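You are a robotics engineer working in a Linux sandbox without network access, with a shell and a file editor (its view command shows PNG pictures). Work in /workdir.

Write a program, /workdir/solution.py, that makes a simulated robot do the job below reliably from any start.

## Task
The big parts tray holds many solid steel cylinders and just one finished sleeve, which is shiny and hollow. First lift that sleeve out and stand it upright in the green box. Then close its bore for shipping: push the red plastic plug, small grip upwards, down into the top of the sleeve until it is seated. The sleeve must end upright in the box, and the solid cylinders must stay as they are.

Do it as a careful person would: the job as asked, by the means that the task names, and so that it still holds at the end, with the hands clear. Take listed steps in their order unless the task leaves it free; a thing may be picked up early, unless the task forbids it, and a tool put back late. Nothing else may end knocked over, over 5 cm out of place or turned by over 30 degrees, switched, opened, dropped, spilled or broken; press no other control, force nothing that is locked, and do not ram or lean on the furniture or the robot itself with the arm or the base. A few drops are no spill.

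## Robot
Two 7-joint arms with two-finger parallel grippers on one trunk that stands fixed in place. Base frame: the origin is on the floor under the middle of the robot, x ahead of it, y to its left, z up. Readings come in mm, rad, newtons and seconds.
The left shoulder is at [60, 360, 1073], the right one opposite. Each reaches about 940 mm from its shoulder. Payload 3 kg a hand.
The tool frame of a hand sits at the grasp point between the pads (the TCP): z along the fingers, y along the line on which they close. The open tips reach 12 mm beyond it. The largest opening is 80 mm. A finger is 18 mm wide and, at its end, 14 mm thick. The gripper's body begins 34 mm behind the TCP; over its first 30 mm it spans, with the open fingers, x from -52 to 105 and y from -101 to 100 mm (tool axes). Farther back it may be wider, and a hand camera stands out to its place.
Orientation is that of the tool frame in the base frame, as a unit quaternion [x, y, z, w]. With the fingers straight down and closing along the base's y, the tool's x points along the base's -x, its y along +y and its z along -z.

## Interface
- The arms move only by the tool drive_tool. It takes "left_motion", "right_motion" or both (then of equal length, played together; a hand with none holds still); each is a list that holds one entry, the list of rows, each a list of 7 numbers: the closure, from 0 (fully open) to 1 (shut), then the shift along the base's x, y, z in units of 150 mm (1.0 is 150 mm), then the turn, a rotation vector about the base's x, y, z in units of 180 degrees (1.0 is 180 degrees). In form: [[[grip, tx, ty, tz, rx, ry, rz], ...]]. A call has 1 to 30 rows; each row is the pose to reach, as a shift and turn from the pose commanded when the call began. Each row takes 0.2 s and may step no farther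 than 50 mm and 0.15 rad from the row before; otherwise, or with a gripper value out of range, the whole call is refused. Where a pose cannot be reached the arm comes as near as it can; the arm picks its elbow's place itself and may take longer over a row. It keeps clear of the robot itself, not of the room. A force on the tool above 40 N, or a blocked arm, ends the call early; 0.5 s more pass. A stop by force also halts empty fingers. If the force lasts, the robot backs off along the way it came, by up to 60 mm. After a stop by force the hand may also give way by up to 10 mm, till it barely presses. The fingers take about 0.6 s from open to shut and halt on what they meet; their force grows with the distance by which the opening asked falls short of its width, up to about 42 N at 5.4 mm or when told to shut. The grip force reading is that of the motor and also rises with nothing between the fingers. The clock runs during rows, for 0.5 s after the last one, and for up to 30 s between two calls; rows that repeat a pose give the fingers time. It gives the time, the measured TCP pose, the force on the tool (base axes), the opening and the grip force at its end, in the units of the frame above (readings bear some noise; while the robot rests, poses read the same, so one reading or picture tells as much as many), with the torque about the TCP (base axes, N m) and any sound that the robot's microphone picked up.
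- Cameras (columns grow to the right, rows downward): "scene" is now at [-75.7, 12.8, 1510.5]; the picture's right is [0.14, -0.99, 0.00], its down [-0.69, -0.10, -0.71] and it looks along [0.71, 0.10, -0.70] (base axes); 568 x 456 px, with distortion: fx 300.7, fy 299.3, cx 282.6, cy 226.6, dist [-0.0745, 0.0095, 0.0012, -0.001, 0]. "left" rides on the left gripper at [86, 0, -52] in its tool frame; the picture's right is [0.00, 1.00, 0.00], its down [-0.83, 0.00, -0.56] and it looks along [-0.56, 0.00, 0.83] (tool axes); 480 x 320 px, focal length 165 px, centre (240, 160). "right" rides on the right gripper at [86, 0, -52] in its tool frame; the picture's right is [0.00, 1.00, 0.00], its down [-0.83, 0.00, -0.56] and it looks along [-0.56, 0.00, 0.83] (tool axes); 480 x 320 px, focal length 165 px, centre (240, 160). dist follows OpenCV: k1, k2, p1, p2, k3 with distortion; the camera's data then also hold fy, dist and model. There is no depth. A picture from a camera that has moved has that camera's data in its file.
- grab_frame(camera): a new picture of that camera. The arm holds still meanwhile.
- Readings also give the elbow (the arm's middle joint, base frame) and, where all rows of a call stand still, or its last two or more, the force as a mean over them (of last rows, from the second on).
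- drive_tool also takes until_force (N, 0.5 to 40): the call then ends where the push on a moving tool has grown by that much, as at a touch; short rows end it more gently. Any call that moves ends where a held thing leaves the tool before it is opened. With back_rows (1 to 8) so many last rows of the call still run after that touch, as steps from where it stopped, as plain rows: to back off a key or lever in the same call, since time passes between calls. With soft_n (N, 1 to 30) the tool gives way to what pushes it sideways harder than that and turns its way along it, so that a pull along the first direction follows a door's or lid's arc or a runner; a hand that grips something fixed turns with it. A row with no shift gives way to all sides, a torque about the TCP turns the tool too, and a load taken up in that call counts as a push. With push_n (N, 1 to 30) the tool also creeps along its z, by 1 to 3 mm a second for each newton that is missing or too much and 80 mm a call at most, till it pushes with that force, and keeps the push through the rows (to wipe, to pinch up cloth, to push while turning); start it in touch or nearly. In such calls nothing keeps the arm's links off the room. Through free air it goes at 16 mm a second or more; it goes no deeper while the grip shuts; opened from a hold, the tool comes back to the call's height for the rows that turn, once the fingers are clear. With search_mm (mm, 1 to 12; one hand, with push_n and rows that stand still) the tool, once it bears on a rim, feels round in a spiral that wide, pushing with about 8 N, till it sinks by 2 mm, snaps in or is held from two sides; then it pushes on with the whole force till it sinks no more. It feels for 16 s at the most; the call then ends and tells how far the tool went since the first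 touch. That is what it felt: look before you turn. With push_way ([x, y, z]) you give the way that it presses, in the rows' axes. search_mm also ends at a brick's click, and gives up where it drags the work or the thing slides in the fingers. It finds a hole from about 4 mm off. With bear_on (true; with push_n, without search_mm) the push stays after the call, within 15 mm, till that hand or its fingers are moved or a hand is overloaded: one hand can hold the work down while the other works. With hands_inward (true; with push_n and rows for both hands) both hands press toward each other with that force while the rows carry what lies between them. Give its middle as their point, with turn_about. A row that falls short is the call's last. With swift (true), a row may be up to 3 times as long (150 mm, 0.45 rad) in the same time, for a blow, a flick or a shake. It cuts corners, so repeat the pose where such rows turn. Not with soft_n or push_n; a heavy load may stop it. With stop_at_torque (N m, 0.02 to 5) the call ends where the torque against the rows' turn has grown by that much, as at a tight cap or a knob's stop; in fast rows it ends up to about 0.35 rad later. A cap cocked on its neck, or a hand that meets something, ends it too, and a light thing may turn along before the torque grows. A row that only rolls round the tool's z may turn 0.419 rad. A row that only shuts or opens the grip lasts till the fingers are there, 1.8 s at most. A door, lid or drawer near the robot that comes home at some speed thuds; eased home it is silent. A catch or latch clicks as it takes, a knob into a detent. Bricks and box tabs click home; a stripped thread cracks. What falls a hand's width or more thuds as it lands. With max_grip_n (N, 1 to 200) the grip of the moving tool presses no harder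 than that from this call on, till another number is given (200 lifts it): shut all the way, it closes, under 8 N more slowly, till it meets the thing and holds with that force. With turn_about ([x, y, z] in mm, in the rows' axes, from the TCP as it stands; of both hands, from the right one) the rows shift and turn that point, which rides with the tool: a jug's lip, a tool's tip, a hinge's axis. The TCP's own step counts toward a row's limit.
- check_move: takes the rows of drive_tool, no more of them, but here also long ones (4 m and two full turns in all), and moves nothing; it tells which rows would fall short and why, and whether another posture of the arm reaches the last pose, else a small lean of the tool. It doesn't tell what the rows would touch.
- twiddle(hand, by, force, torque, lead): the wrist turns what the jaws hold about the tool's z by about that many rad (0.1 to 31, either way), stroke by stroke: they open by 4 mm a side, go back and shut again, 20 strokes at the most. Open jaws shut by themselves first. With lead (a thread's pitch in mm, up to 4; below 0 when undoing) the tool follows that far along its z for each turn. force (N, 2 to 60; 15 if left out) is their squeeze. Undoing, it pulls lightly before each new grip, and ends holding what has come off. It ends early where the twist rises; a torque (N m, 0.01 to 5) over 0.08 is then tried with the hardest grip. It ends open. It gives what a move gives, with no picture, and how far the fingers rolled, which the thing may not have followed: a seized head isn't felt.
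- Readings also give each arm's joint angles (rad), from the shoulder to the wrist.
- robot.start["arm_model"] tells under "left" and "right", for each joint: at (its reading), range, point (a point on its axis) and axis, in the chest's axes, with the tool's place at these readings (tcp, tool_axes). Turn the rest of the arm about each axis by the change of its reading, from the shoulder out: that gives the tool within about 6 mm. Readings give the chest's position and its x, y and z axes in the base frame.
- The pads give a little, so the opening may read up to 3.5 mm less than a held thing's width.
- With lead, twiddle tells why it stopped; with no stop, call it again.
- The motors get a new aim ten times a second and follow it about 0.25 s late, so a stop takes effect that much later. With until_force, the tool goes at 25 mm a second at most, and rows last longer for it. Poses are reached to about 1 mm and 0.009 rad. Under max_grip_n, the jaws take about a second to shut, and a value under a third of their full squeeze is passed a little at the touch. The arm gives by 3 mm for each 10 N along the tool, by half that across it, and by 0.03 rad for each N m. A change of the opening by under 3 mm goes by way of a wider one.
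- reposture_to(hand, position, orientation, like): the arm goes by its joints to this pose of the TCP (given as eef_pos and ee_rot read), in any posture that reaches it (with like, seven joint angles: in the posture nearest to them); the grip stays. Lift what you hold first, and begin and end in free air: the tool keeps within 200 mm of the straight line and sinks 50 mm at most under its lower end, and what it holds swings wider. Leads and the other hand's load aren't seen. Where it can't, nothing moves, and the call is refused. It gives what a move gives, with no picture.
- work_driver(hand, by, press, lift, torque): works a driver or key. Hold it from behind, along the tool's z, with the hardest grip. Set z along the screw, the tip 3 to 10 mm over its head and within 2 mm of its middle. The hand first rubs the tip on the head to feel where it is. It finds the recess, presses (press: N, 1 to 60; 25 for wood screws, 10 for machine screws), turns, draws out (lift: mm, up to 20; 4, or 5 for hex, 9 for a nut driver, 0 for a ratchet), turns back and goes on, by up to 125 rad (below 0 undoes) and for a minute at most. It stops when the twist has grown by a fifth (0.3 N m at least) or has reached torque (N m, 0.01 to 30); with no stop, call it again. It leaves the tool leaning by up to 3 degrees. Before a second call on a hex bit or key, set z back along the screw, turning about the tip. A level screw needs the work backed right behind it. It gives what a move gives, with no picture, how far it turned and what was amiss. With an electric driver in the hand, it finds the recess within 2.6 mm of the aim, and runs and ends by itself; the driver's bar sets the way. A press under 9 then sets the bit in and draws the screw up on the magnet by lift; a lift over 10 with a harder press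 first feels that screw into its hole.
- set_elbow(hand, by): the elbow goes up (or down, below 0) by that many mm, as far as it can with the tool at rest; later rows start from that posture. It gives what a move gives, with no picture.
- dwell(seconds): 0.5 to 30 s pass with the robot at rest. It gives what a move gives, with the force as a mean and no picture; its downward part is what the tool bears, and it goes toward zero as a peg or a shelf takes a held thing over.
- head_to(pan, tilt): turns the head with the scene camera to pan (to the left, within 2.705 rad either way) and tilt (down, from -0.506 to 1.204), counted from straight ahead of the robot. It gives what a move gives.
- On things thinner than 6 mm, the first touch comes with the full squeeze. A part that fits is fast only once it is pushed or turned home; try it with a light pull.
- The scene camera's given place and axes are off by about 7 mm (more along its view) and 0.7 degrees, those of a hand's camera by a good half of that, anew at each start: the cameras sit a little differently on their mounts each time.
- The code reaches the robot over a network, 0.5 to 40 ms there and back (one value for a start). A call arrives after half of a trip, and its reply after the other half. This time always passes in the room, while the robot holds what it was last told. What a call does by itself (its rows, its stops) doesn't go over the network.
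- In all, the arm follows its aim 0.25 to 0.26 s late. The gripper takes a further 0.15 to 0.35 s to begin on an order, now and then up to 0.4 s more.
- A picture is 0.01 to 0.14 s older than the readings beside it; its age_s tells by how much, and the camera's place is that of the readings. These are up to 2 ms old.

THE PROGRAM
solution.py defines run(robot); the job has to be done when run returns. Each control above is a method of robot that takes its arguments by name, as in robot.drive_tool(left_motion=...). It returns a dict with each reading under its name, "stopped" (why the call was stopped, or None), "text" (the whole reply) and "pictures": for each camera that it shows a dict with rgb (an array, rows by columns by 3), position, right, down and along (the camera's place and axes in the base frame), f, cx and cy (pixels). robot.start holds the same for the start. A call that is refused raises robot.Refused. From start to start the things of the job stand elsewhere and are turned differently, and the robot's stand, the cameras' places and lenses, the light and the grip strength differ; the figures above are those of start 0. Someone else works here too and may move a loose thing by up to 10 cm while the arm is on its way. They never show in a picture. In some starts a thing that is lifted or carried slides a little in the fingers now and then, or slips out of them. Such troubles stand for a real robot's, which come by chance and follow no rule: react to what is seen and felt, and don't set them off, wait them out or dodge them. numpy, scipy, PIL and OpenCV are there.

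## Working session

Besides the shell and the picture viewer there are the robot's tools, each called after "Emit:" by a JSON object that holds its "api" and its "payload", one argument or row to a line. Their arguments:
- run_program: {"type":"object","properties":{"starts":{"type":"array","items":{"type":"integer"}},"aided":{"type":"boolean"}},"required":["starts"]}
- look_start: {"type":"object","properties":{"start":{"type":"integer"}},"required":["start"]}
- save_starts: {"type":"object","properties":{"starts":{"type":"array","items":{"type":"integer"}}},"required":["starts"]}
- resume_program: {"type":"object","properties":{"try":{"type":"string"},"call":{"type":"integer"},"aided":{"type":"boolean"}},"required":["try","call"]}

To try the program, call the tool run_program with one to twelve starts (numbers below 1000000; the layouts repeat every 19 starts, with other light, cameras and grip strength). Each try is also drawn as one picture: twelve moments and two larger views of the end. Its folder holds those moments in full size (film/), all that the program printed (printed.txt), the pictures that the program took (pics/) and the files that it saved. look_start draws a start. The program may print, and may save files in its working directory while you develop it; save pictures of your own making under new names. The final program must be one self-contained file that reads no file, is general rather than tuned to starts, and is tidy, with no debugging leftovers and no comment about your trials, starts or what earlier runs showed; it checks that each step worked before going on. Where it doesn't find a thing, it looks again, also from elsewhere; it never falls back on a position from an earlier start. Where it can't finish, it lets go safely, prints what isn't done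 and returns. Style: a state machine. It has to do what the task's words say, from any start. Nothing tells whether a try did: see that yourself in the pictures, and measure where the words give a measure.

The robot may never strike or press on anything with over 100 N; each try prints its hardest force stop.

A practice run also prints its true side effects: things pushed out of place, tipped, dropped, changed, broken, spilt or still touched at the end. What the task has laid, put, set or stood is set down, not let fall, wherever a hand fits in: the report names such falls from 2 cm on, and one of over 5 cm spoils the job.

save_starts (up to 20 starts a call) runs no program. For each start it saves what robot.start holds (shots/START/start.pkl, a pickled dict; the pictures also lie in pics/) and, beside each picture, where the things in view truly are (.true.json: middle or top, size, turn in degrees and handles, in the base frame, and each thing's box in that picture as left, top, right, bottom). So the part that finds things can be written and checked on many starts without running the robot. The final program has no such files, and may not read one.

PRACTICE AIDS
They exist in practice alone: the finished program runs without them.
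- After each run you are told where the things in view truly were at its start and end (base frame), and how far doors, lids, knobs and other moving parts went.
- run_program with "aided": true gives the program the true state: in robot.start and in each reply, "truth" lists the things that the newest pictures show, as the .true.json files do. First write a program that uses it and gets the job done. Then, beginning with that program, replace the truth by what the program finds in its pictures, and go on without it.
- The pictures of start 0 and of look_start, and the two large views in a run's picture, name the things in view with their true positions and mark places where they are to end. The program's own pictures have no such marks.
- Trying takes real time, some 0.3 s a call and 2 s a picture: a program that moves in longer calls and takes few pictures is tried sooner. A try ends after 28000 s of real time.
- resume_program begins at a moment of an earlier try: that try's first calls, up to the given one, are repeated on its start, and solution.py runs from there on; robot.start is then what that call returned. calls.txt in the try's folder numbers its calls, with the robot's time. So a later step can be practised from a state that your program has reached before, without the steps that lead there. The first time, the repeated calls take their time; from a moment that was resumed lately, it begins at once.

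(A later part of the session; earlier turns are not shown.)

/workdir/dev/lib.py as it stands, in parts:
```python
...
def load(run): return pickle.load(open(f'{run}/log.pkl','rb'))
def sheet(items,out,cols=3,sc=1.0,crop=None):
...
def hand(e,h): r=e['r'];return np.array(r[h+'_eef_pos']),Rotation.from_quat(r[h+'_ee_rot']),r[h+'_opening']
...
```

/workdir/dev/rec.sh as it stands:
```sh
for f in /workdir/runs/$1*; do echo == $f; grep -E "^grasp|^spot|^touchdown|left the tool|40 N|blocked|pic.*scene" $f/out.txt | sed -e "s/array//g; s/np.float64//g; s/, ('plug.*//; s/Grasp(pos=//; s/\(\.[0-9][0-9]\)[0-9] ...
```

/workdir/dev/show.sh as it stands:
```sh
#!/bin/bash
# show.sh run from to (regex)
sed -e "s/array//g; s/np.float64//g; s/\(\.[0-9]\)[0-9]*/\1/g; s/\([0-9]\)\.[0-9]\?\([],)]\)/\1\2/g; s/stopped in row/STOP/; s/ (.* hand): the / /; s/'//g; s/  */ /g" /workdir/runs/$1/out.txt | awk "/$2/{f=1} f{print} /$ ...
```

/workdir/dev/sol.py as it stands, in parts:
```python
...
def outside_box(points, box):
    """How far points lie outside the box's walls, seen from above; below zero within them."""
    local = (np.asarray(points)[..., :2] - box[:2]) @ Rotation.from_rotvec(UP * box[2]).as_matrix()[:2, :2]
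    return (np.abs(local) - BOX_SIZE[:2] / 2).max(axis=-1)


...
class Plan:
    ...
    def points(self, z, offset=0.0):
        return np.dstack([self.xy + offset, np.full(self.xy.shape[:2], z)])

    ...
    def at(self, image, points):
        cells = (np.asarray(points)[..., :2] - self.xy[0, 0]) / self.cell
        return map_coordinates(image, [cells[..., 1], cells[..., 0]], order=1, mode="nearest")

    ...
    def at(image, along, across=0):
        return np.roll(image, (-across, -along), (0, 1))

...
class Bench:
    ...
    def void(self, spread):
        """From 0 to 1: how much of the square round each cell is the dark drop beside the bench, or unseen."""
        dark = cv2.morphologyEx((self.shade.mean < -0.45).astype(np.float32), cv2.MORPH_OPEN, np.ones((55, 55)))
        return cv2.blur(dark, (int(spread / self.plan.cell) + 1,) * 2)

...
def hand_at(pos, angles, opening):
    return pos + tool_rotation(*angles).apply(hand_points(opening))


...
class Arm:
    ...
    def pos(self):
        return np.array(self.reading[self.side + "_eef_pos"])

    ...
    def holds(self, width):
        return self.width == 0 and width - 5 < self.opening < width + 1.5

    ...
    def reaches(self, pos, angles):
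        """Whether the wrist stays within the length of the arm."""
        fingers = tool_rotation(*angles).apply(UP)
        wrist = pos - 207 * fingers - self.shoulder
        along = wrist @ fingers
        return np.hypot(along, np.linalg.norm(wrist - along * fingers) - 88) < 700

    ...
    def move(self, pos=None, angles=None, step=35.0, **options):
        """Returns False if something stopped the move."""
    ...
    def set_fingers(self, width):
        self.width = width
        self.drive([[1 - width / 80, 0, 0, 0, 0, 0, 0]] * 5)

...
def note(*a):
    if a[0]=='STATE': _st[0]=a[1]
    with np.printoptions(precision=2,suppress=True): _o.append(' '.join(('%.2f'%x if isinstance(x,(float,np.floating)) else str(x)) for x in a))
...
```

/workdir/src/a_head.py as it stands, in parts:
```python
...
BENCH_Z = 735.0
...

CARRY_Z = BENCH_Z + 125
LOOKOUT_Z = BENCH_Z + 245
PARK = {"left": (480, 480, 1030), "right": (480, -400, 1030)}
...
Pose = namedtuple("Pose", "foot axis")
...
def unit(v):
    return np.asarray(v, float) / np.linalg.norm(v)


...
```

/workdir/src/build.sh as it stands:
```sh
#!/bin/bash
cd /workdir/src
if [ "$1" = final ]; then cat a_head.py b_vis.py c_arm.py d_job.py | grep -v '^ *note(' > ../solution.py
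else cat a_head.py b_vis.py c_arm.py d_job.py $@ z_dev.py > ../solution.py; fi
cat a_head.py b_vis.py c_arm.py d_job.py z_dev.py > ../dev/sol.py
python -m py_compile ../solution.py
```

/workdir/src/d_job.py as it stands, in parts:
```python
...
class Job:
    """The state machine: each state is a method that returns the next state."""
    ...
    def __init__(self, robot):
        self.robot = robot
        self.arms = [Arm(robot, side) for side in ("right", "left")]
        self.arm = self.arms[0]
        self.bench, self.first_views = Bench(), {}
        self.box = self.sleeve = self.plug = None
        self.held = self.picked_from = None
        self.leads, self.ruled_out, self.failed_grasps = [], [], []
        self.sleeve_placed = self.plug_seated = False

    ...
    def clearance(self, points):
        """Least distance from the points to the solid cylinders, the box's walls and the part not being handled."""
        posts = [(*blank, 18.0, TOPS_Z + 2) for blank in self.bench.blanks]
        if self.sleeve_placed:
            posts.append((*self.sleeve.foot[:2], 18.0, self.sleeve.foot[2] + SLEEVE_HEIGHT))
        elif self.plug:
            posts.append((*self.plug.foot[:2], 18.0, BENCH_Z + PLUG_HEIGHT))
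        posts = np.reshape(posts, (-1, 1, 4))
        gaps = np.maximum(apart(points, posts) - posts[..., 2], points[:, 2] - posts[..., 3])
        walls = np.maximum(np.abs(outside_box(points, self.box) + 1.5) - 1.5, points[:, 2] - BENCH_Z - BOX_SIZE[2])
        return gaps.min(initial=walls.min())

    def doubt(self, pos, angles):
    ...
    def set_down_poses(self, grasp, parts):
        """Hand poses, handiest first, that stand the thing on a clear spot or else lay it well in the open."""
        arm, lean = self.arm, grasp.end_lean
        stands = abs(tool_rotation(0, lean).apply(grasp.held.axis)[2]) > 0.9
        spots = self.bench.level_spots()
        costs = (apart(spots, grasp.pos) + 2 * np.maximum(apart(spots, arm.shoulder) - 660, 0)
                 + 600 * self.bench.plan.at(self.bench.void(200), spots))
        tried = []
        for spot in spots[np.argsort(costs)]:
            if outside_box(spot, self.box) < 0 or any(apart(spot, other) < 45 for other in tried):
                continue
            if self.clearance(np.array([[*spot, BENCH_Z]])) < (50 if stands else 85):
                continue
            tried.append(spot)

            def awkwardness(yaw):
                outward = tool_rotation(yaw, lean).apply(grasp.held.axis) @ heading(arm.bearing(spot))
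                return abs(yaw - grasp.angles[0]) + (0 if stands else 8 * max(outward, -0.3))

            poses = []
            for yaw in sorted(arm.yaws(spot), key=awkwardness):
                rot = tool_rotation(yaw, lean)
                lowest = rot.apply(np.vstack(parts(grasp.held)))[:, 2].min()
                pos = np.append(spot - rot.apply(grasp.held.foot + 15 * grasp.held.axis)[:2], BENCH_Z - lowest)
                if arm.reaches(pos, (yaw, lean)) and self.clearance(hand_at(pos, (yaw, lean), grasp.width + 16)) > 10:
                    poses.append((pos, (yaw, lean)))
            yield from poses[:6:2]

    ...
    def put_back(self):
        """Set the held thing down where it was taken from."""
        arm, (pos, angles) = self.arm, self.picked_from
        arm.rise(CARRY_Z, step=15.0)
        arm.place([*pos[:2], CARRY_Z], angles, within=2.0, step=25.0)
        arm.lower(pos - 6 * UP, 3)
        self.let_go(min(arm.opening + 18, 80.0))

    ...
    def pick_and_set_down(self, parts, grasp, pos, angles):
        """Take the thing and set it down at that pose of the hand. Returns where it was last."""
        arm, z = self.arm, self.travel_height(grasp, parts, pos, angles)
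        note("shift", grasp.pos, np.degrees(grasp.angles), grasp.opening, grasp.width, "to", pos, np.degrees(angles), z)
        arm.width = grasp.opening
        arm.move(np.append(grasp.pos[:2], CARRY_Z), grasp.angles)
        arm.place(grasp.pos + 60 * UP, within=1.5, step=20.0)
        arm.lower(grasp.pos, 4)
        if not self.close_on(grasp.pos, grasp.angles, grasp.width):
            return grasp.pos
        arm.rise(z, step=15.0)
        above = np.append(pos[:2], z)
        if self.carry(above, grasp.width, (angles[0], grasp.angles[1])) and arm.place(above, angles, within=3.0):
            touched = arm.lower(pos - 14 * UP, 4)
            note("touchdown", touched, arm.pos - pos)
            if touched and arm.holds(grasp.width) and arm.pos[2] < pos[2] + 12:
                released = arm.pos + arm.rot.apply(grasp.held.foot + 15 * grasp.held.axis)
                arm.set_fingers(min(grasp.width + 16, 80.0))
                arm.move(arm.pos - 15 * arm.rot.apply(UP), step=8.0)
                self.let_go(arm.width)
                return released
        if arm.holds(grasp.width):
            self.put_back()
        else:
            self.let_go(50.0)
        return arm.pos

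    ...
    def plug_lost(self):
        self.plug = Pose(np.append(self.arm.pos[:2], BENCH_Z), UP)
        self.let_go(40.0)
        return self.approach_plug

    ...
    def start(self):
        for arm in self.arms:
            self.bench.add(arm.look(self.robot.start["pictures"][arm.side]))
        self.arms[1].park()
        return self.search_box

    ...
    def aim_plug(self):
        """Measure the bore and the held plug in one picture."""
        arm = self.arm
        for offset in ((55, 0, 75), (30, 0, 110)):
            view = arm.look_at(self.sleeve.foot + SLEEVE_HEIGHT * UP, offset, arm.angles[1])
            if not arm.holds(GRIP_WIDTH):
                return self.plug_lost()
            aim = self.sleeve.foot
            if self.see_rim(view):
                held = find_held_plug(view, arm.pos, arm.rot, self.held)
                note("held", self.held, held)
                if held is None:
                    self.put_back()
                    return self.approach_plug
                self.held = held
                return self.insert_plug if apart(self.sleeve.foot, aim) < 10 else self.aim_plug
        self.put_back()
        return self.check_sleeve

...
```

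Emit:
{"api": "run_program", "payload": {
  "starts": [2,8,7,20],
  "aided": true
}}

```text
start 2: the program ran to its end; ended at 224 s after 119 calls; force stops 0; side effects: none; picture: runs/020_start2/film.png
truly, at the start (base frame, mm): turned sleeve middle [647.0, -375.0, 769.0], turned 153.0 degrees; pass box top [502.0, 143.0, 739.0], turned -68.0 degrees; bore plug middle [380.0, 322.0, 753.0], turned 10.0 degrees; sleeve bore top [647.0, -375.0, 780.0], turned 69.0 degrees; steel blank middle [667.0, 169.0, 765.0], turned 123.0 degrees; steel blank middle [667.0, 277.0, 765.0], turned -68.0 degrees; steel blank middle [666.0, 99.0, 765.0], turned 153.0 degrees; steel blank middle [774.0, 168.0, 765.0], turned -58.0 degrees; steel blank middle [774.0, 277.0, 765.0], turned -100.0 degrees; steel blank middle [775.0, 99.0, 765.0], turned -33.0 degrees; parts box middle [502.0, 143.0, 762.0], turned -68.0 degrees; steel blank middle [840.0, 169.0, 765.0], turned 119.0 degrees; steel blank middle [840.0, 276.0, 765.0], turned 49.0 degrees; steel blank middle [841.0, 99.0, 765.0], turned -144.0 degrees; steel blank middle [666.0, -11.0, 765.0], turned -166.0 degrees; steel blank middle [775.0, -10.0, 765.0], turned 91.0 degrees
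truly, at the end (base frame, mm): turned sleeve middle [504.0, 143.0, 768.0], turned 68.0 degrees; pass box top [502.0, 143.0, 739.0], turned -68.0 degrees; bore plug middle [380.0, 322.0, 753.0], turned 10.0 degrees; sleeve bore top [504.0, 143.0, 779.0], turned -16.0 degrees; parts box middle [502.0, 143.0, 762.0], turned -68.0 degrees; steel blank middle [667.0, 169.0, 765.0], turned 123.0 degrees; steel blank middle [666.0, 99.0, 765.0], turned 153.0 degrees; steel blank middle [667.0, 277.0, 765.0], turned -68.0 degrees; steel blank middle [666.0, -11.0, 765.0], turned -166.0 degrees; steel blank middle [774.0, 168.0, 765.0], turned -58.0 degrees; steel blank middle [775.0, 99.0, 765.0], turned -33.0 degrees; steel blank middle [667.0, -79.0, 765.0], turned 84.0 degrees; steel blank middle [774.0, 277.0, 765.0], turned -100.0 degrees; steel blank middle [775.0, -10.0, 765.0], turned 91.0 degrees; parts scale tare button middle [649.0, 575.0, 754.0], slid to -0.0 (shut 0.0, open 2.0); steel blank middle [840.0, 169.0, 765.0], turned 119.0 degrees
truly, parts that move: parts scale tare button slides from 0 (shut) to 2 (open) mm: -0 at the start, -0 to -0 on the way, -0 at the end

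start 8: the program ran to its end; ended at 71 s after 43 calls; force stops 0; side effects: none; picture: runs/020_start8/film.png
truly, at the start (base frame, mm): turned sleeve middle [745.0, -207.0, 764.0], turned -3.0 degrees; pass box top [470.0, 255.0, 739.0], turned -121.0 degrees; bore plug middle [636.0, 245.0, 753.0], turned 143.0 degrees; sleeve bore top [745.0, -207.0, 775.0], turned -87.0 degrees; parts box middle [470.0, 255.0, 762.0], turned -121.0 degrees; steel blank middle [717.0, 327.0, 765.0], turned -68.0 degrees; steel blank middle [717.0, 219.0, 765.0], turned 123.0 degrees; steel blank middle [716.0, 149.0, 765.0], turned 153.0 degrees; steel blank middle [824.0, 327.0, 765.0], turned -100.0 degrees; steel blank middle [717.0, -29.0, 765.0], turned 84.0 degrees; steel blank middle [825.0, 218.0, 765.0], turned -58.0 degrees; steel blank middle [891.0, -210.0, 765.0], turned 130.0 degrees; steel blank middle [716.0, 39.0, 765.0], turned -166.0 degrees; steel blank middle [825.0, 149.0, 765.0], turned -33.0 degrees; steel blank middle [891.0, -317.0, 765.0], turned -89.0 degrees; steel blank middle [892.0, -139.0, 765.0], turned 5.0 degrees
truly, at the end (base frame, mm): turned sleeve middle [472.0, 254.0, 768.0], turned -5.0 degrees; pass box top [470.0, 255.0, 739.0], turned -121.0 degrees; bore plug middle [636.0, 245.0, 753.0], turned 143.0 degrees; sleeve bore top [472.0, 254.0, 779.0], turned -88.0 degrees; parts box middle [470.0, 255.0, 762.0], turned -121.0 degrees; steel blank middle [717.0, 219.0, 765.0], turned 123.0 degrees; steel blank middle [717.0, 327.0, 765.0], turned -68.0 degrees; steel blank middle [716.0, 149.0, 765.0], turned 153.0 degrees; steel blank middle [716.0, 39.0, 765.0], turned -166.0 degrees; steel blank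 middle [825.0, 218.0, 765.0], turned -58.0 degrees; steel blank middle [824.0, 327.0, 765.0], turned -100.0 degrees; steel blank middle [825.0, 149.0, 765.0], turned -33.0 degrees; steel blank middle [717.0, -29.0, 765.0], turned 84.0 degrees; parts scale tare button middle [699.0, 625.0, 754.0], slid to -0.0 (shut 0.0, open 2.0); steel blank middle [825.0, 40.0, 765.0], turned 91.0 degrees; steel blank middle [890.0, 219.0, 765.0], turned 119.0 degrees
truly, parts that move: parts scale tare button slides from 0 (shut) to 2 (open) mm: -0 at the start, -0 to -0 on the way, -0 at the end

start 7: the program ran to its end; ended at 1260 s after 569 calls; force stops 3, the hardest at 40 N; side effects: sleeve tipped; picture: runs/020_start7/film.png
truly, at the start (base frame, mm): turned sleeve middle [765.0, -348.0, 764.0], turned 174.0 degrees; pass box top [563.0, 143.0, 739.0], turned 159.0 degrees; bore plug middle [534.0, 273.0, 753.0], turned 31.0 degrees; sleeve bore top [765.0, -348.0, 775.0], turned 91.0 degrees; parts box middle [563.0, 143.0, 762.0], turned 159.0 degrees; steel blank middle [767.0, 119.0, 765.0], turned 123.0 degrees; steel blank middle [766.0, 48.0, 765.0], turned 153.0 degrees; steel blank middle [767.0, 227.0, 765.0], turned -68.0 degrees; steel blank middle [766.0, -61.0, 765.0], turned -166.0 degrees
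truly, at the end (base frame, mm): turned sleeve middle [781.0, -503.0, 752.0], turned 153.0 degrees; pass box top [563.0, 143.0, 739.0], turned 159.0 degrees; bore plug middle [534.0, 273.0, 753.0], turned 31.0 degrees; sleeve bore top [776.0, -513.0, 752.0], turned -27.0 degrees; parts box middle [563.0, 143.0, 762.0], turned 159.0 degrees
truly, parts that move: parts scale tare button slides from 0 (shut) to 2 (open) mm: -0 at the start, -0 to -0 on the way, -0 at the end
Stopping: the step approach_sleeve keeps failing.
Not done: the sleeve does not stand in the green box.
Not done: the plug is not seated in the sleeve.

start 20: the program ran to its end; ended at 69 s after 39 calls; force stops 0; side effects: none; picture: runs/020_start20/film.png
truly, at the start (base frame, mm): turned sleeve middle [776.0, -413.0, 764.0], turned -23.0 degrees; pass box top [592.0, -44.0, 739.0], turned -10.0 degrees; bore plug middle [508.0, 93.0, 753.0], turned -90.0 degrees; sleeve bore top [776.0, -413.0, 775.0], turned -106.0 degrees; steel blank middle [717.0, -129.0, 765.0], turned 84.0 degrees; parts box middle [592.0, -44.0, 762.0], turned -10.0 degrees; steel blank middle [716.0, -61.0, 765.0], turned -166.0 degrees; steel blank middle [891.0, -417.0, 765.0], turned -89.0 degrees; steel blank middle [891.0, -310.0, 765.0], turned 130.0 degrees; steel blank middle [825.0, -131.0, 765.0], turned 173.0 degrees; steel blank middle [891.0, -488.0, 765.0], turned -33.0 degrees; steel blank middle [892.0, -239.0, 765.0], turned 5.0 degrees; steel blank middle [716.0, 49.0, 765.0], turned 153.0 degrees
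truly, at the end (base frame, mm): turned sleeve middle [596.0, -46.0, 768.0], turned -14.0 degrees; pass box top [592.0, -44.0, 739.0], turned -10.0 degrees; bore plug middle [508.0, 93.0, 753.0], turned -90.0 degrees; sleeve bore top [596.0, -46.0, 779.0], turned -98.0 degrees; parts box middle [592.0, -44.0, 762.0], turned -10.0 degrees; steel blank middle [716.0, -61.0, 765.0], turned -166.0 degrees; steel blank middle [717.0, -129.0, 765.0], turned 84.0 degrees; steel blank middle [716.0, 49.0, 765.0], turned 153.0 degrees; steel blank middle [717.0, 119.0, 765.0], turned 123.0 degrees; steel blank middle [825.0, -60.0, 765.0], turned 91.0 degrees; steel blank middle [825.0, -131.0, 765.0], turned 173.0 degrees; steel blank middle [825.0, 49.0, 765.0], turned -33.0 degrees; steel blank middle [824.0, 118.0, 765.0], turned -58.0 degrees; steel blank middle [890.0, -59.0, 765.0], turned 159.0 degrees; steel blank middle [717.0, 227.0, 765.0], turned -68.0 degrees; steel blank middle [891.0, -130.0, 765.0], turned -32.0 degrees
truly, parts that move: parts scale tare button slides from 0 (shut) to 2 (open) mm: -0 at the start, -0 to -0 on the way, -0 at the end
```

```bash
cd /workdir; for s in 2 8 20 7; do echo == $s; grep -E "^shift|^crown|^touchdown|left the tool|blocked|40 N|^lying|^bore|pic.*right" runs/020_start$s/out.txt | sed -e "s/, ('plug.*//; s/\(\.[0-9]\)[0-9]*/\1/g; s/\.[0-9]\?\([],) ]\)/\1/g; s/  */ /g" | awk '/^ pic/{p=$0;next} /^bore/{b=$2;next} /^lying/{print p" bore "b" "$0;next} {print}' | head -19 | cut -c1-150; done
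```

```text
== 2
 pic 7 right [('eeve', [647, -375, 769], 0) bore 15 lying -4 [ 669 -348 752 ] 177.7
shift [ 646 -374 777] [68 30] 54 34 to [ 720 -342 755] [ 97 -52] 860.0
touchdown True [ 0 -0 -0]
 pic 8 right [('eeve', [715, -352, 752], 90) bore -4 lying 1 [ 715 -353 752 ] 97.7
shift [ 717 -367 750] [97 10] 54 34 to [ 720 -346 781] [ 97 -69 ] 802.0
touchdown True [ 0 -0 0]
 pic 9 right [('eeve', [720, -336, 764], 180) bore 8 lying -5 [ 767 -348 752 ] 90.0
crown 0 0 0.0
shift [ 720 -336 777] [ 0 30] 54 34 to [ 720 -342 755] [ 97 -52] 860.0
touchdown True [-0 0 0]
 pic 11 right [('eeve', [726, -355, 752], 90) bore -4 lying 3 [ 725 -357 752 ] 275.4
 pic 12 right [('eeve', [726, -355, 752], 90) bore -3 lying 3 [ 726 -356 752 ] 277.7
shift [ 726 -355 750] [ 7 10] 78 58 to [ 713 -352 749] [-30 10] 769.9
touchdown True [ 0 -0 3]
 pic 13 right [('eeve', [708, -349, 752], 90) bore -2 lying 7 [ 707 -348 752 ] 237.7
 pic 14 right [('eeve', [708, -349, 752], 90) bore -3 lying 6 [ 706 -347 752 ] 237.7
shift [ 697 -362 750] [57 10] 54 34 to [ 720 -346 781] [ 97 -69 ] 802.0
touchdown True [1 0 1]
 pic 15 right [('eeve', [718, -337, 764], 0) bore 8 lying -5 [ 764 -260 752 ] 5.4
== 8
 pic 7 right [('eeve', [745, -207, 764], 0) bore 6 lying -5 [ 712 -217 752 ] 87.7
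shift [ 744 -207 777] [ 0 30] 54 34 to [ 760 -282 755] [102 -52] 860.0
 pic 8 right [('eeve', [731, -276, 764], 0) bore -4 lying -3 [ 727 -313 752 ] 0.0
 pic 9 right [('eeve', [731, -276, 764], 0) bore 3 lying -2 [ 711 -270 752 ] 270.0
 pic 10 right [('eeve', [731, -276, 764], 0) bore 15 lying -5 [ 712 -298 752 ] 87.7
crown 0 0 0.6
== 20
 pic 7 right [('eeve', [776, -413, 764], 0) bore 2 lying -5 [ 800 -382 752 ] 180.0
shift [ 773 -413 777] [ 0 30] 54 34 to [ 760 -362 755] [ 96 -52] 860.0
 36 r [773, -413, 860] [0, -31, -0] F [0, 0, 0] op 0 stopped in row 7 (right hand): the held thing left the tool; the commanded pose is now the measur
 pic 8 right [('eeve', [774, -411, 764], 0) bore 2 lying -4 [ 801 -378 752 ] 180.0
crown 0 0 1.0
== 7
 pic 7 right [('eeve', [765, -348, 764], 0) bore 5 lying -4 [ 757 -408 752 ] 264.5
shift [ 762 -348 777] [ 0 30] 54 34 to [ 801 -517 755] [-122 -52] 860.0
touchdown True [0 1 0]
 54 r [796, -513, 762] [-122, 53, -1] F [0, -0, -0] op 50 stopped in row 3 (right hand): the arm was blocked; the commanded pose is now the measured o
 pic 8 right [('eeve', [798, -498, 752], 90) bore -4 lying 7 [ 797 -499 752 ] 237.7
 pic 9 right [('eeve', [798, -498, 752], 90) bore -2 lying 10 [ 797 -499 752 ] 237.7
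shift [ 797 -498 750] [-120 10] 54 34 to [ 802 -515 766] [-122 -64] 787.3
 84 r [807, -499, 792] [-120, 61, 1] F [-0, -0, -2] op 33 stopped in row 12 (right hand): the arm was blocked (hand on something outside); the command
 85 r [807, -501, 804] [-120, 60, 1] F [-0, 0, -3] op 33 stopped in row 3 (right hand): the arm was blocked; the commanded pose is now the measured on
 pic 10 right [('eeve', [797, -499, 752], 90) bore -2 lying 4 [ 796 -497 752 ] 240.0
shift [ 794 -499 750] [-120 10] 54 34 to [ 802 -515 766] [-122 -64] 787.3
 124 r [801, -512, 788] [-121, 55, 1] F [0, 1, -2] op 33 stopped in row 12 (right hand): the arm was blocked; the commanded pose is now the measured o
 pic 11 right [('eeve', [795, -499, 752], 90) bore -2 lying 5 [ 795 -497 752 ] 240.0
shift [ 794 -499 750] [-120 10] 54 34 to [ 802 -515 766] [-122 -64] 787.3
 164 r [802, -514, 789] [-122, 54, 0] F [1, -0, -2] op 33 stopped in row 11 (right hand): the arm was blocked; the commanded pose is now the measured 
 pic 12 right [('eeve', [795, -502, 752], 90) bore -2 lying 8 [ 797 -500 752 ] 237.7
shift [ 795 -503 750] [-121 10] 54 34 to [ 802 -515 766] [-122 -64] 787.3
 204 r [803, -511, 786] [-121, 55, -0] F [-0, 0, -2] op 33 stopped in row 11 (right hand): the arm was blocked (hand on something outside); the comman
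 205 r [804, -511, 804] [-121, 55, 1] F [0, -0, -2] op 33 stopped in row 3 (right hand): the arm was blocked; the commanded pose is now the measured o
```

```bash
cd /workdir; dev/show.sh 020_start8 'STATE shift_sleeve' 'STATE approach_sleeve' 200; ls runs/020_start7/film | head -20; python - <<'E'
import sys;sys.path.insert(0,'dev')
from lib import *
L=load('runs/020_start7')
import glob
f=sorted(glob.glob('runs/020_start7/film/*'))
ims=[('film',cv2.imread(f[3])[...,::-1]),('scene',L[1]['pictures']['scene']['rgb']),('6',L[6]['pictures']['right']['rgb']),('8',L[8]['pictures']['right']['rgb'])]
sheet([(n,cv2.resize(i,(720,int(720*i.shape[0]/i.shape[1])))) for n,i in ims],'/tmp/a.png',cols=2)
E
```

```text
STATE shift_sleeve
shift [ 744.4 -207.1 777] [ 0. 30] 54.0 34.0 to [ 760.5 -282.5 755] [102.7 -52] 860.0
 23.9 r [744, -206, 860] [0, -31, -0] F [0, 0, -0] op 54.0 
 25.0 r [743, -207, 837] [-0, -31, -0] F [0, -0, -0] op 54.0 
 30.0 r [744, -208, 779] [0, -31, 0] F [-0, 0, 0] op 54.0 {until_force: 4} STOP 22 force on the tool changed by as much as was asked; the commanded pose now lies on the rows line, as far along as the 
 32.1 r [744, -208, 779] [0, -31, 0] F [-0, -0, -0] op 0.0 
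 34.3 r [744, -208, 779] [0, -31, -0] F [0, 0, 0] op 54.4 
 36.0 r [744, -208, 858] [0, -31, -0] F [1, 0, 0] op 54.4 
STATE approach_sleeve
00_0s.png
01_36s.png
02_94s.png
03_134s.png
04_192s.png
05_303s.png
06_422s.png
07_654s.png
08_773s.png
09_902s.png
10_1109s.png
11_1260s.png
```

View /tmp/a.png

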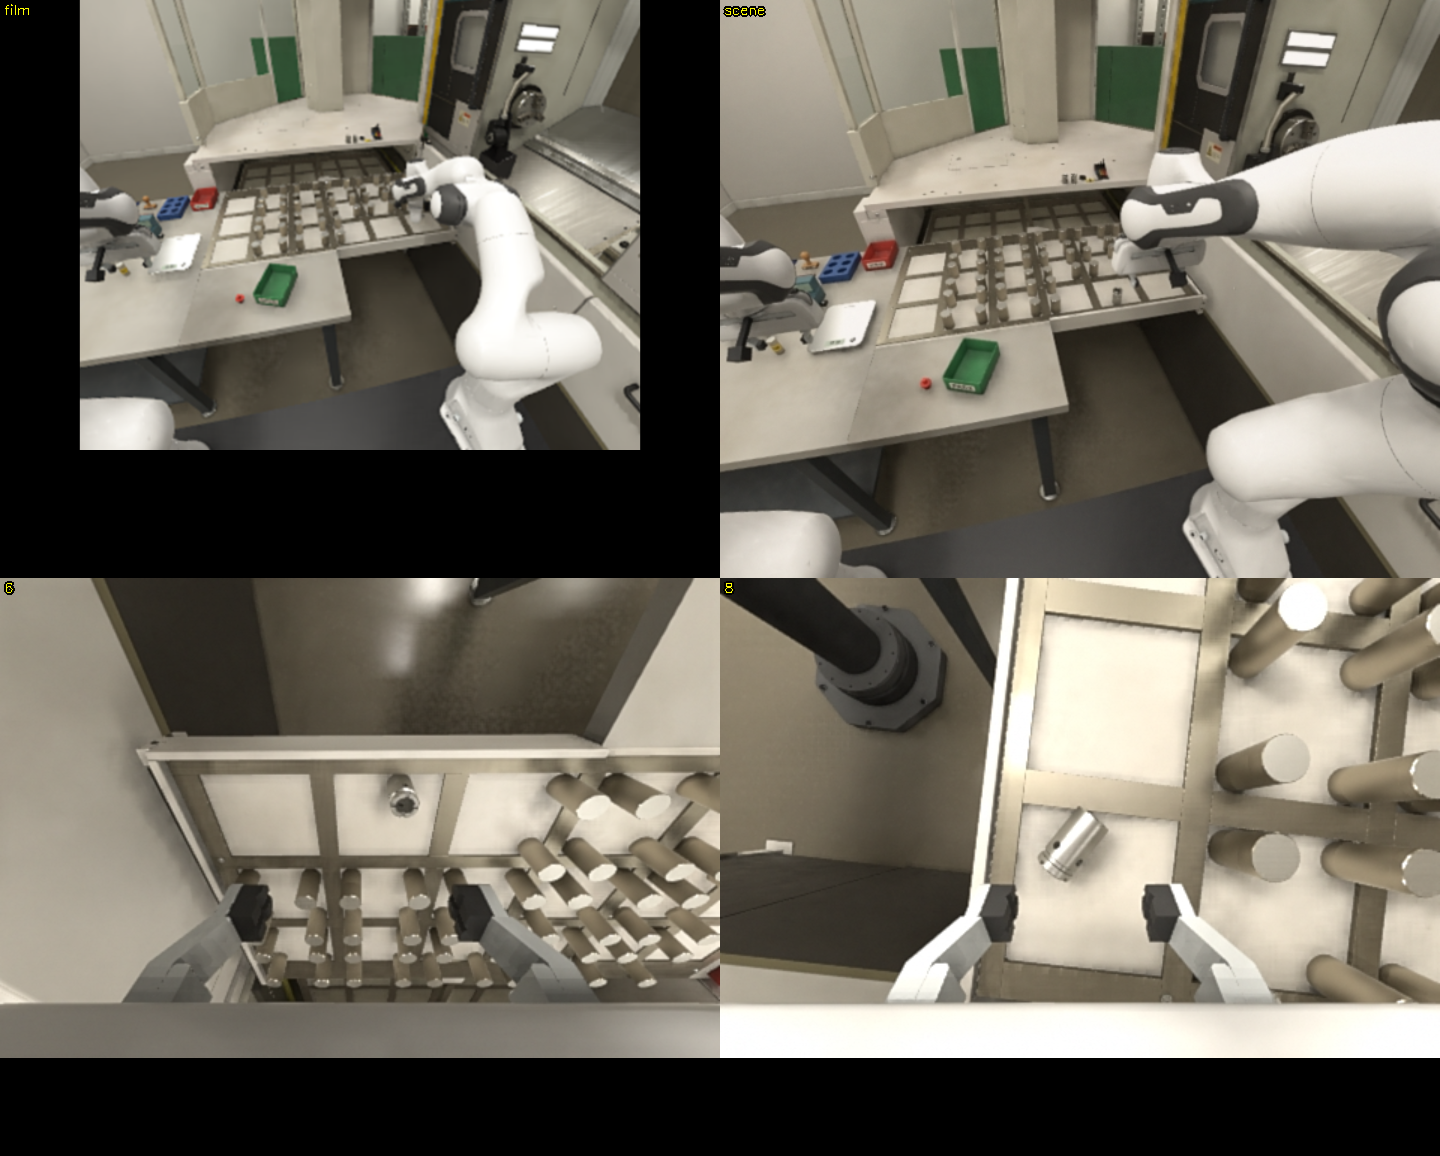

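```bash
cd /workdir; python - <<'E'
p='src/d_job.py';s=open(p).read()
s=s.replace("self.leads, self.ruled_out, self.failed_grasps = [], [], []","self.leads, self.ruled_out, self.failed_grasps, self.failed_spots = [], [], [], []")
s=s.replace('''        """Least distance from the points to the solid cylinders, the box's walls and the part not being handled."""''',
'''        """Least distance to the solid cylinders, the box's walls, the other part and the ends of the work area."""''')
s=s.replace("        return gaps.min(initial=walls.min())\n","        return min(gaps.min(initial=walls.min()), WORK_Y - np.abs(points[:, 1]).max())\n")
s=s.replace("        tried = []\n        for spot in spots","        tried = list(self.failed_spots)\n        for spot in spots")
s=s.replace('''                if arm.reaches(pos, (yaw, lean)) and self.clearance(hand_at(pos, (yaw, lean), grasp.width + 16)) > 10:
''','''                hand = hand_at(pos, (yaw, lean), grasp.width + 16)
                if arm.reaches(pos, (yaw, lean)) and self.clearance(hand) > 10 and abs(hand[:, 1]).max() < WORK_Y - 100:
''')
s=s.replace('''        if arm.holds(grasp.width):
            self.put_back()
        else:''','''        if arm.holds(grasp.width):
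            self.failed_spots.append(pos)
            self.put_back()
        else:''')
s=s.replace("for offset in ((55, 0, 75), (30, 0, 110)):","for offset in ((0, 0, 78), (55, 0, 75), (30, 0, 110)):")
open(p,'w').write(s)
p='src/a_head.py';s=open(p).read()
s=s.replace("CARRY_Z = BENCH_Z + 125\n","WORK_Y = 600.0\nCARRY_Z = BENCH_Z + 125\n");open(p,'w').write(s)
E
cat > src/p5.py <<'E'

class _H(Job):
    VISITS=22
    drops=0
    def aim_plug(s):
        a=s.arm
        if s.drops>=4: return Job.aim_plug(s)
        rng=np.random.default_rng(int(s.robot.start['pictures']['scene']['rgb'].sum())%100000+s.drops);s.drops+=1
        for _ in range(999):
            d=unit(a.pos[:2]-s.box[:2]);p=s.box[:2]+d*rng.uniform(60,220)+rng.normal(0,25,2)
            if outside_box(p,s.box)>14 and s.bench.plan.at(s.bench.void(140),p[None])[0]<.05: break
        a.move(np.append(p,CARRY_Z),(rng.uniform(-1,1),rng.uniform(.35,.6)*rng.choice([-1,1])));a.set_fingers(30.)
        note('DROP',p,outside_box(p,s.box));a.move(angles=(0,0))
        return s.plug_lost()
def run(robot): _H(robot).run()
E
src/build.sh p5.py
cat > dev/ev.sh <<'E'
#!/bin/bash
# ev.sh run [from] : compact event list
sed -n "/${2:-STATE start}/,\$p" /workdir/runs/$1/out.txt | grep -E "^DROP|^shift|^crown|^touch|^final|^searched|^held|left the tool|blocked|40 N|^plug|^STATE|pic.*(right|left)" | sed -e "s/array//g; s/np.float64//g; s/\[('eeve', [^)]*), /[/; s/, (' box.*//; s/\(\.[0-9]\)[0-9]*/\1/g; s/\([0-9][0-9]\)\.[0-9]\?/\1/g; s/Pose(foot=//g; s/axis=//g; s/[][(),']//g; s/  */ /g; s/F .* stopped in row [0-9]* [a-z]* hand: the//; s/; the comm.*//" | awk '/^STATE/{printf "\n%s:",$2;next} {printf " |%s",$0}' | cut -c1-${3:-190}
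E
chmod +x dev/ev.sh
```

```text
(no output)
```

Emit:
{"api": "run_program", "payload": {
  "starts": [2,8],
  "aided": true
}}

```text
start 2: the program ran to its end; ended at 245 s after 157 calls; force stops 0; side effects: none; picture: runs/021_start2/film.png
truly, at the start (base frame, mm): turned sleeve middle [647.0, -375.0, 769.0], turned 153.0 degrees; pass box top [502.0, 143.0, 739.0], turned -68.0 degrees; bore plug middle [380.0, 322.0, 753.0], turned 10.0 degrees; sleeve bore top [647.0, -375.0, 780.0], turned 69.0 degrees; steel blank middle [667.0, 169.0, 765.0], turned 123.0 degrees; steel blank middle [667.0, 277.0, 765.0], turned -68.0 degrees; steel blank middle [666.0, 99.0, 765.0], turned 153.0 degrees; steel blank middle [774.0, 168.0, 765.0], turned -58.0 degrees; steel blank middle [774.0, 277.0, 765.0], turned -100.0 degrees; steel blank middle [775.0, 99.0, 765.0], turned -33.0 degrees; parts box middle [502.0, 143.0, 762.0], turned -68.0 degrees; steel blank middle [840.0, 169.0, 765.0], turned 119.0 degrees; steel blank middle [840.0, 276.0, 765.0], turned 49.0 degrees; steel blank middle [841.0, 99.0, 765.0], turned -144.0 degrees; steel blank middle [666.0, -11.0, 765.0], turned -166.0 degrees; steel blank middle [775.0, -10.0, 765.0], turned 91.0 degrees
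truly, at the end (base frame, mm): turned sleeve middle [504.0, 144.0, 768.0], turned 153.0 degrees; pass box top [502.0, 143.0, 739.0], turned -68.0 degrees; bore plug middle [446.0, 220.0, 753.0], turned 113.0 degrees; sleeve bore top [504.0, 144.0, 779.0], turned 69.0 degrees; steel blank middle [667.0, 277.0, 765.0], turned -68.0 degrees; parts box middle [502.0, 143.0, 762.0], turned -68.0 degrees; steel blank middle [774.0, 277.0, 765.0], turned -100.0 degrees; steel blank middle [667.0, 169.0, 765.0], turned 123.0 degrees
truly, parts that move: parts scale tare button slides from 0 (shut) to 2 (open) mm: -0 at the start, -0 to -0 on the way, -0 at the end
Stopping: the step approach_plug keeps failing.
Not done: the plug is not seated in the sleeve.

start 8: the program ran to its end; ended at 388 s after 221 calls; force stops 0; side effects: none; picture: runs/021_start8/film.png
truly, at the start (base frame, mm): turned sleeve middle [745.0, -207.0, 764.0], turned -3.0 degrees; pass box top [470.0, 255.0, 739.0], turned -121.0 degrees; bore plug middle [636.0, 245.0, 753.0], turned 143.0 degrees; sleeve bore top [745.0, -207.0, 775.0], turned -87.0 degrees; parts box middle [470.0, 255.0, 762.0], turned -121.0 degrees; steel blank middle [717.0, 327.0, 765.0], turned -68.0 degrees; steel blank middle [717.0, 219.0, 765.0], turned 123.0 degrees; steel blank middle [716.0, 149.0, 765.0], turned 153.0 degrees; steel blank middle [824.0, 327.0, 765.0], turned -100.0 degrees; steel blank middle [717.0, -29.0, 765.0], turned 84.0 degrees; steel blank middle [825.0, 218.0, 765.0], turned -58.0 degrees; steel blank middle [891.0, -210.0, 765.0], turned 130.0 degrees; steel blank middle [716.0, 39.0, 765.0], turned -166.0 degrees; steel blank middle [825.0, 149.0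, 765.0], turned -33.0 degrees; steel blank middle [891.0, -317.0, 765.0], turned -89.0 degrees; steel blank middle [892.0, -139.0, 765.0], turned 5.0 degrees
truly, at the end (base frame, mm): turned sleeve middle [474.0, 253.0, 768.0], turned -4.0 degrees; pass box top [470.0, 255.0, 739.0], turned -121.0 degrees; bore plug middle [474.0, 253.0, 797.0], turned 102.0 degrees; sleeve bore top [474.0, 253.0, 779.0], turned -87.0 degrees; parts box middle [470.0, 255.0, 762.0], turned -121.0 degrees; parts scale tare button middle [699.0, 625.0, 754.0], slid to -0.0 (shut 0.0, open 2.0); steel blank middle [717.0, 327.0, 765.0], turned -68.0 degrees; steel blank middle [717.0, 219.0, 765.0], turned 123.0 degrees
truly, parts that move: parts scale tare button slides from 0 (shut) to 2 (open) mm: -0 at the start, -0 to -0 on the way, -0 at the end
```

```bash
cd /workdir; dev/ev.sh 021_start2 'STATE aim_plug' | head -24; echo; echo; dev/ev.sh 021_start8 'STATE aim_plug' | grep -v '^grasp_plug' | sed 's/|pic [0-9]* [a-z]* plug/|T/g'
```

```text
aim_plug: |DROP 394 261 79
approach_plug: | pic 14 left plug 419 268 753 0 |plug 418 267 735 0. 0. 1.
grasp_plug: | pic 15 left plug 419 268 753 0
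aim_plug: |DROP 429 232 39
approach_plug: | pic 16 left plug 446 220 753 180 |plug 444 220 735 0. 0. 1.
grasp_plug: | pic 17 left plug 446 220 753 180
approach_plug: | pic 18 left plug 446 220 753 180 |plug 444 220 735 0. 0. 1.
grasp_plug: | pic 19 left plug 446 220 753 180
approach_plug: | pic 20 left plug 446 220 753 180 |plug 444 220 735 0. 0. 1.
grasp_plug: | pic 21 left plug 446 220 753 180
approach_plug: | pic 22 left plug 446 220 753 180 |plug 444 220 735 0. 0. 1.
grasp_plug: | pic 23 left plug 446 220 753 180
approach_plug: | pic 24 left plug 446 220 753 180 |plug 444 220 735 0. 0. 1.
grasp_plug: | pic 25 left plug 446 220 753 180
approach_plug: | pic 26 left plug 446 220 753 180 |plug 444 220 735 0. 0. 1.
grasp_plug: | pic 27 left plug 446 220 753 180
approach_plug: | pic 28 left plug 446 220 753 180 |plug 444 220 735 0. 0. 1.
grasp_plug: | pic 29 left plug 446 220 753 180
approach_plug: | pic 30 left plug 446 220 753 180 |plug 444 220 735 0. 0. 1.
grasp_plug: | pic 31 left plug 446 220 753 180
approach_plug: | pic 32 left plug 446 220 753 180 |plug 444 220 735 0. 0. 1.
grasp_plug: | pic 33 left plug 446 220 753 180
approach_plug: | pic 34 left plug 446 220 753 180 |plug 444 220 735 0. 0. 1.



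aim_plug: |DROP 686 245 135
approach_plug: | pic 14 left plug 649 174 749 72 |plug 657 188 743 -0.5 -0.7 0.3 | pic 15 left plug 649 174 749 72 |plug 658 188 743 -0.5 -0.7 0.3
shift_plug: |shift 639 162 754 54 30 31 11 to 639 159 769 -141 -40 860
approach_plug: | pic 16 left plug 647 175 749 72 |plug 658 189 743 -0.5 -0.7 0.3 | pic 17 left plug 647 175 749 72 |plug 658 189 743 -0.5 -0.7 0.3
shift_plug: |shift 638 164 752 -128 -30 31 11 to 641 158 767 -37 36 860
approach_plug: | pic 18 left plug 647 175 749 72 |plug 657 189 743 -0.5 -0.7 0.3 | pic 19 left plug 647 175 749 72 |plug 657 189 743 -0.5 -0.7 0.3
shift_plug: |shift 637 162 761 52 10 31 11 to 596 113 772 -120 -61 795 |touchdown True -0.8 0.1 -1.2
approach_plug: | pic 20 left plug 598 120 753 0 |plug 597 120 735 0. 0. 1.
aim_plug: |DROP 574 120 104
approach_plug: | pic 22 left plug 617 110 749 72 |plug 599 114 743 0.9 -0.2 0.3 | pic 23 left plug 617 110 749 72 |plug 599 114 743 0.9 -0.2 0.3
shift_plug: |shift 631 105 752 -16 10 31 11 to 542 118 752 81 10 860 |touchdown True -0.1 1.3 -0.5
approach_plug: | pic 24 left plug 535 104 749 72 |plug 534 86 743 0.0 0.9 0.3
shift_plug: |shift 535 118 752 -91 -0. 31 11 to 540 123 768 -97 -66 788 |touchdown True 0.5 -1.0 1.4
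approach_plug: | pic 25 left plug 540 117 753 0 |plug 539 117 735 0. 0. 1.
aim_plug: |DROP 543 149 62
approach_plug: | pic 27 left plug 540 148 749 72 |plug 554 158 743 -0.7 -0.5 0.3
shift_plug: |shift 528 139 752 35 10 31 11 to 539 141 768 -69 -61 788 |touchdown True 0.2 0.1 3.1
approach_plug: | pic 28 left plug 538 146 753 0 |plug 538 146 735 0. 0. 1.
aim_plug: |DROP 538 124 71
approach_plug: | pic 30 left plug 522 148 749 72 |plug 531 133 743 -0.4 0.8 0.3
shift_plug: |shift 515 160 757 -58 -10 31 11 to 540 140 771 -95 -68 791 |touchdown True 0.6 -0.7 -0.1
approach_plug: | pic 31 left plug 538 132 753 0 |plug 538 132 735 0. 0. 1.
aim_plug: | pic 33 left plug 472 253 856 0 |held -0.0 0. 36 0. 0. -1. -0.0 -0.2 36 0. 0. -1.
insert_plug: |touch True 18
check_plug: | pic 34 left plug 474 253 797 0 | pic 35 left plug 474 253 797 0 |final 1.2 474 253 780
finish:
```

```bash
cd /workdir; dev/show.sh 021_start8 'STATE shift_plug' 'touchdown' 120 | grep -v "pic\|^plug\|STATE" | head -24; python - <<'E'
import sys;sys.path.insert(0,'dev')
from lib import *
L=load('runs/021_start8');M=load('runs/021_start2')
sheet([(f'{i}',X[i]['pictures']['left']['rgb']) for X,i in ((L,15),(M,16),(M,17))],'/tmp/a.png',cols=3,sc=2,crop=(130,40,350,240))
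E
```

```text
shift [639.1 162.3 754] [54.0 30] 31.5 11.5 to [639.4 159.5 769] [-141.0 -40] 860.0
 84.2 l [639, 160, 860] [54, -31, -0] F [-0, 0, 0] op 32.0 
 85.5 l [639, 163, 815] [54, -31, 0] F [-0, -0, -0] op 32.0 
 90.4 l [639, 161, 755] [54, -31, 0] F [-0, -0, 0] op 32.0 {until_force: 4} 
 92.2 l [639, 161, 755] [54, -31, 1] F [0, 0, -1] op 28.7 
 93.7 l [639, 161, 755] [54, -31, 1] F [0, 0, 0] op 31.3 
 95.7 l [639, 161, 858] [54, -31, -0] F [0, 0, 0] op 31.3 
 99.0 l [689, 161, 881] [-0, -0, -0] F [0, -0, 0] op 39.4 
 100.3 l [708, 189, 881] [0, 0, 0] F [0, 1, 0] op 39.4 
shift [638.6 164.7 752] [-128.4 -30] 31.5 11.5 to [641.9 158.4 767] [-37.9 36] 860.0
 105.8 l [644, 167, 861] [-118, 29, 0] F [0, 0, 0] op 31.6 
 107.2 l [639, 164, 860] [-128, 31, -0] F [-0, 0, -0] op 31.6 
 108.5 l [639, 165, 812] [-128, 31, 0] F [0, -0, -0] op 31.6 
 113.5 l [638, 164, 751] [-128, 31, 0] F [0, 0, -0] op 31.6 {until_force: 4} 
 115.4 l [638, 164, 751] [-128, 31, 0] F [0, 0, -0] op 28.3 
 116.9 l [638, 164, 752] [-128, 31, 0] F [0, 0, 0] op 31.5 
 118.9 l [637, 164, 860] [-129, 31, 0] F [0, -0, -0] op 31.5 
 124.0 l [684, 164, 879] [-11, 3, -0] F [0, -0, 0] op 39.3 
 125.1 l [689, 164, 880] [0, 0, -0] F [-0, 0, -0] op 39.3 
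 126.4 l [707, 189, 881] [-0, 0, 0] F [-0, -1, -0] op 39.3 
shift [637.2 162.7 761] [52.1 10] 31.5 11.5 to [596.4 113.9 772] [-120.2 -61] 795.8
 129.5 l [637, 162, 861] [52, -10, -0] F [0, 0, 1] op 31.4 
 130.7 l [637, 162, 822] [52, -10, 0] F [-0, 0, -0] op 31.4 
 135.6 l [636, 163, 760] [52, -10, 0] F [-0, -1, 0] op 31.4 {until_force: 4} 
```

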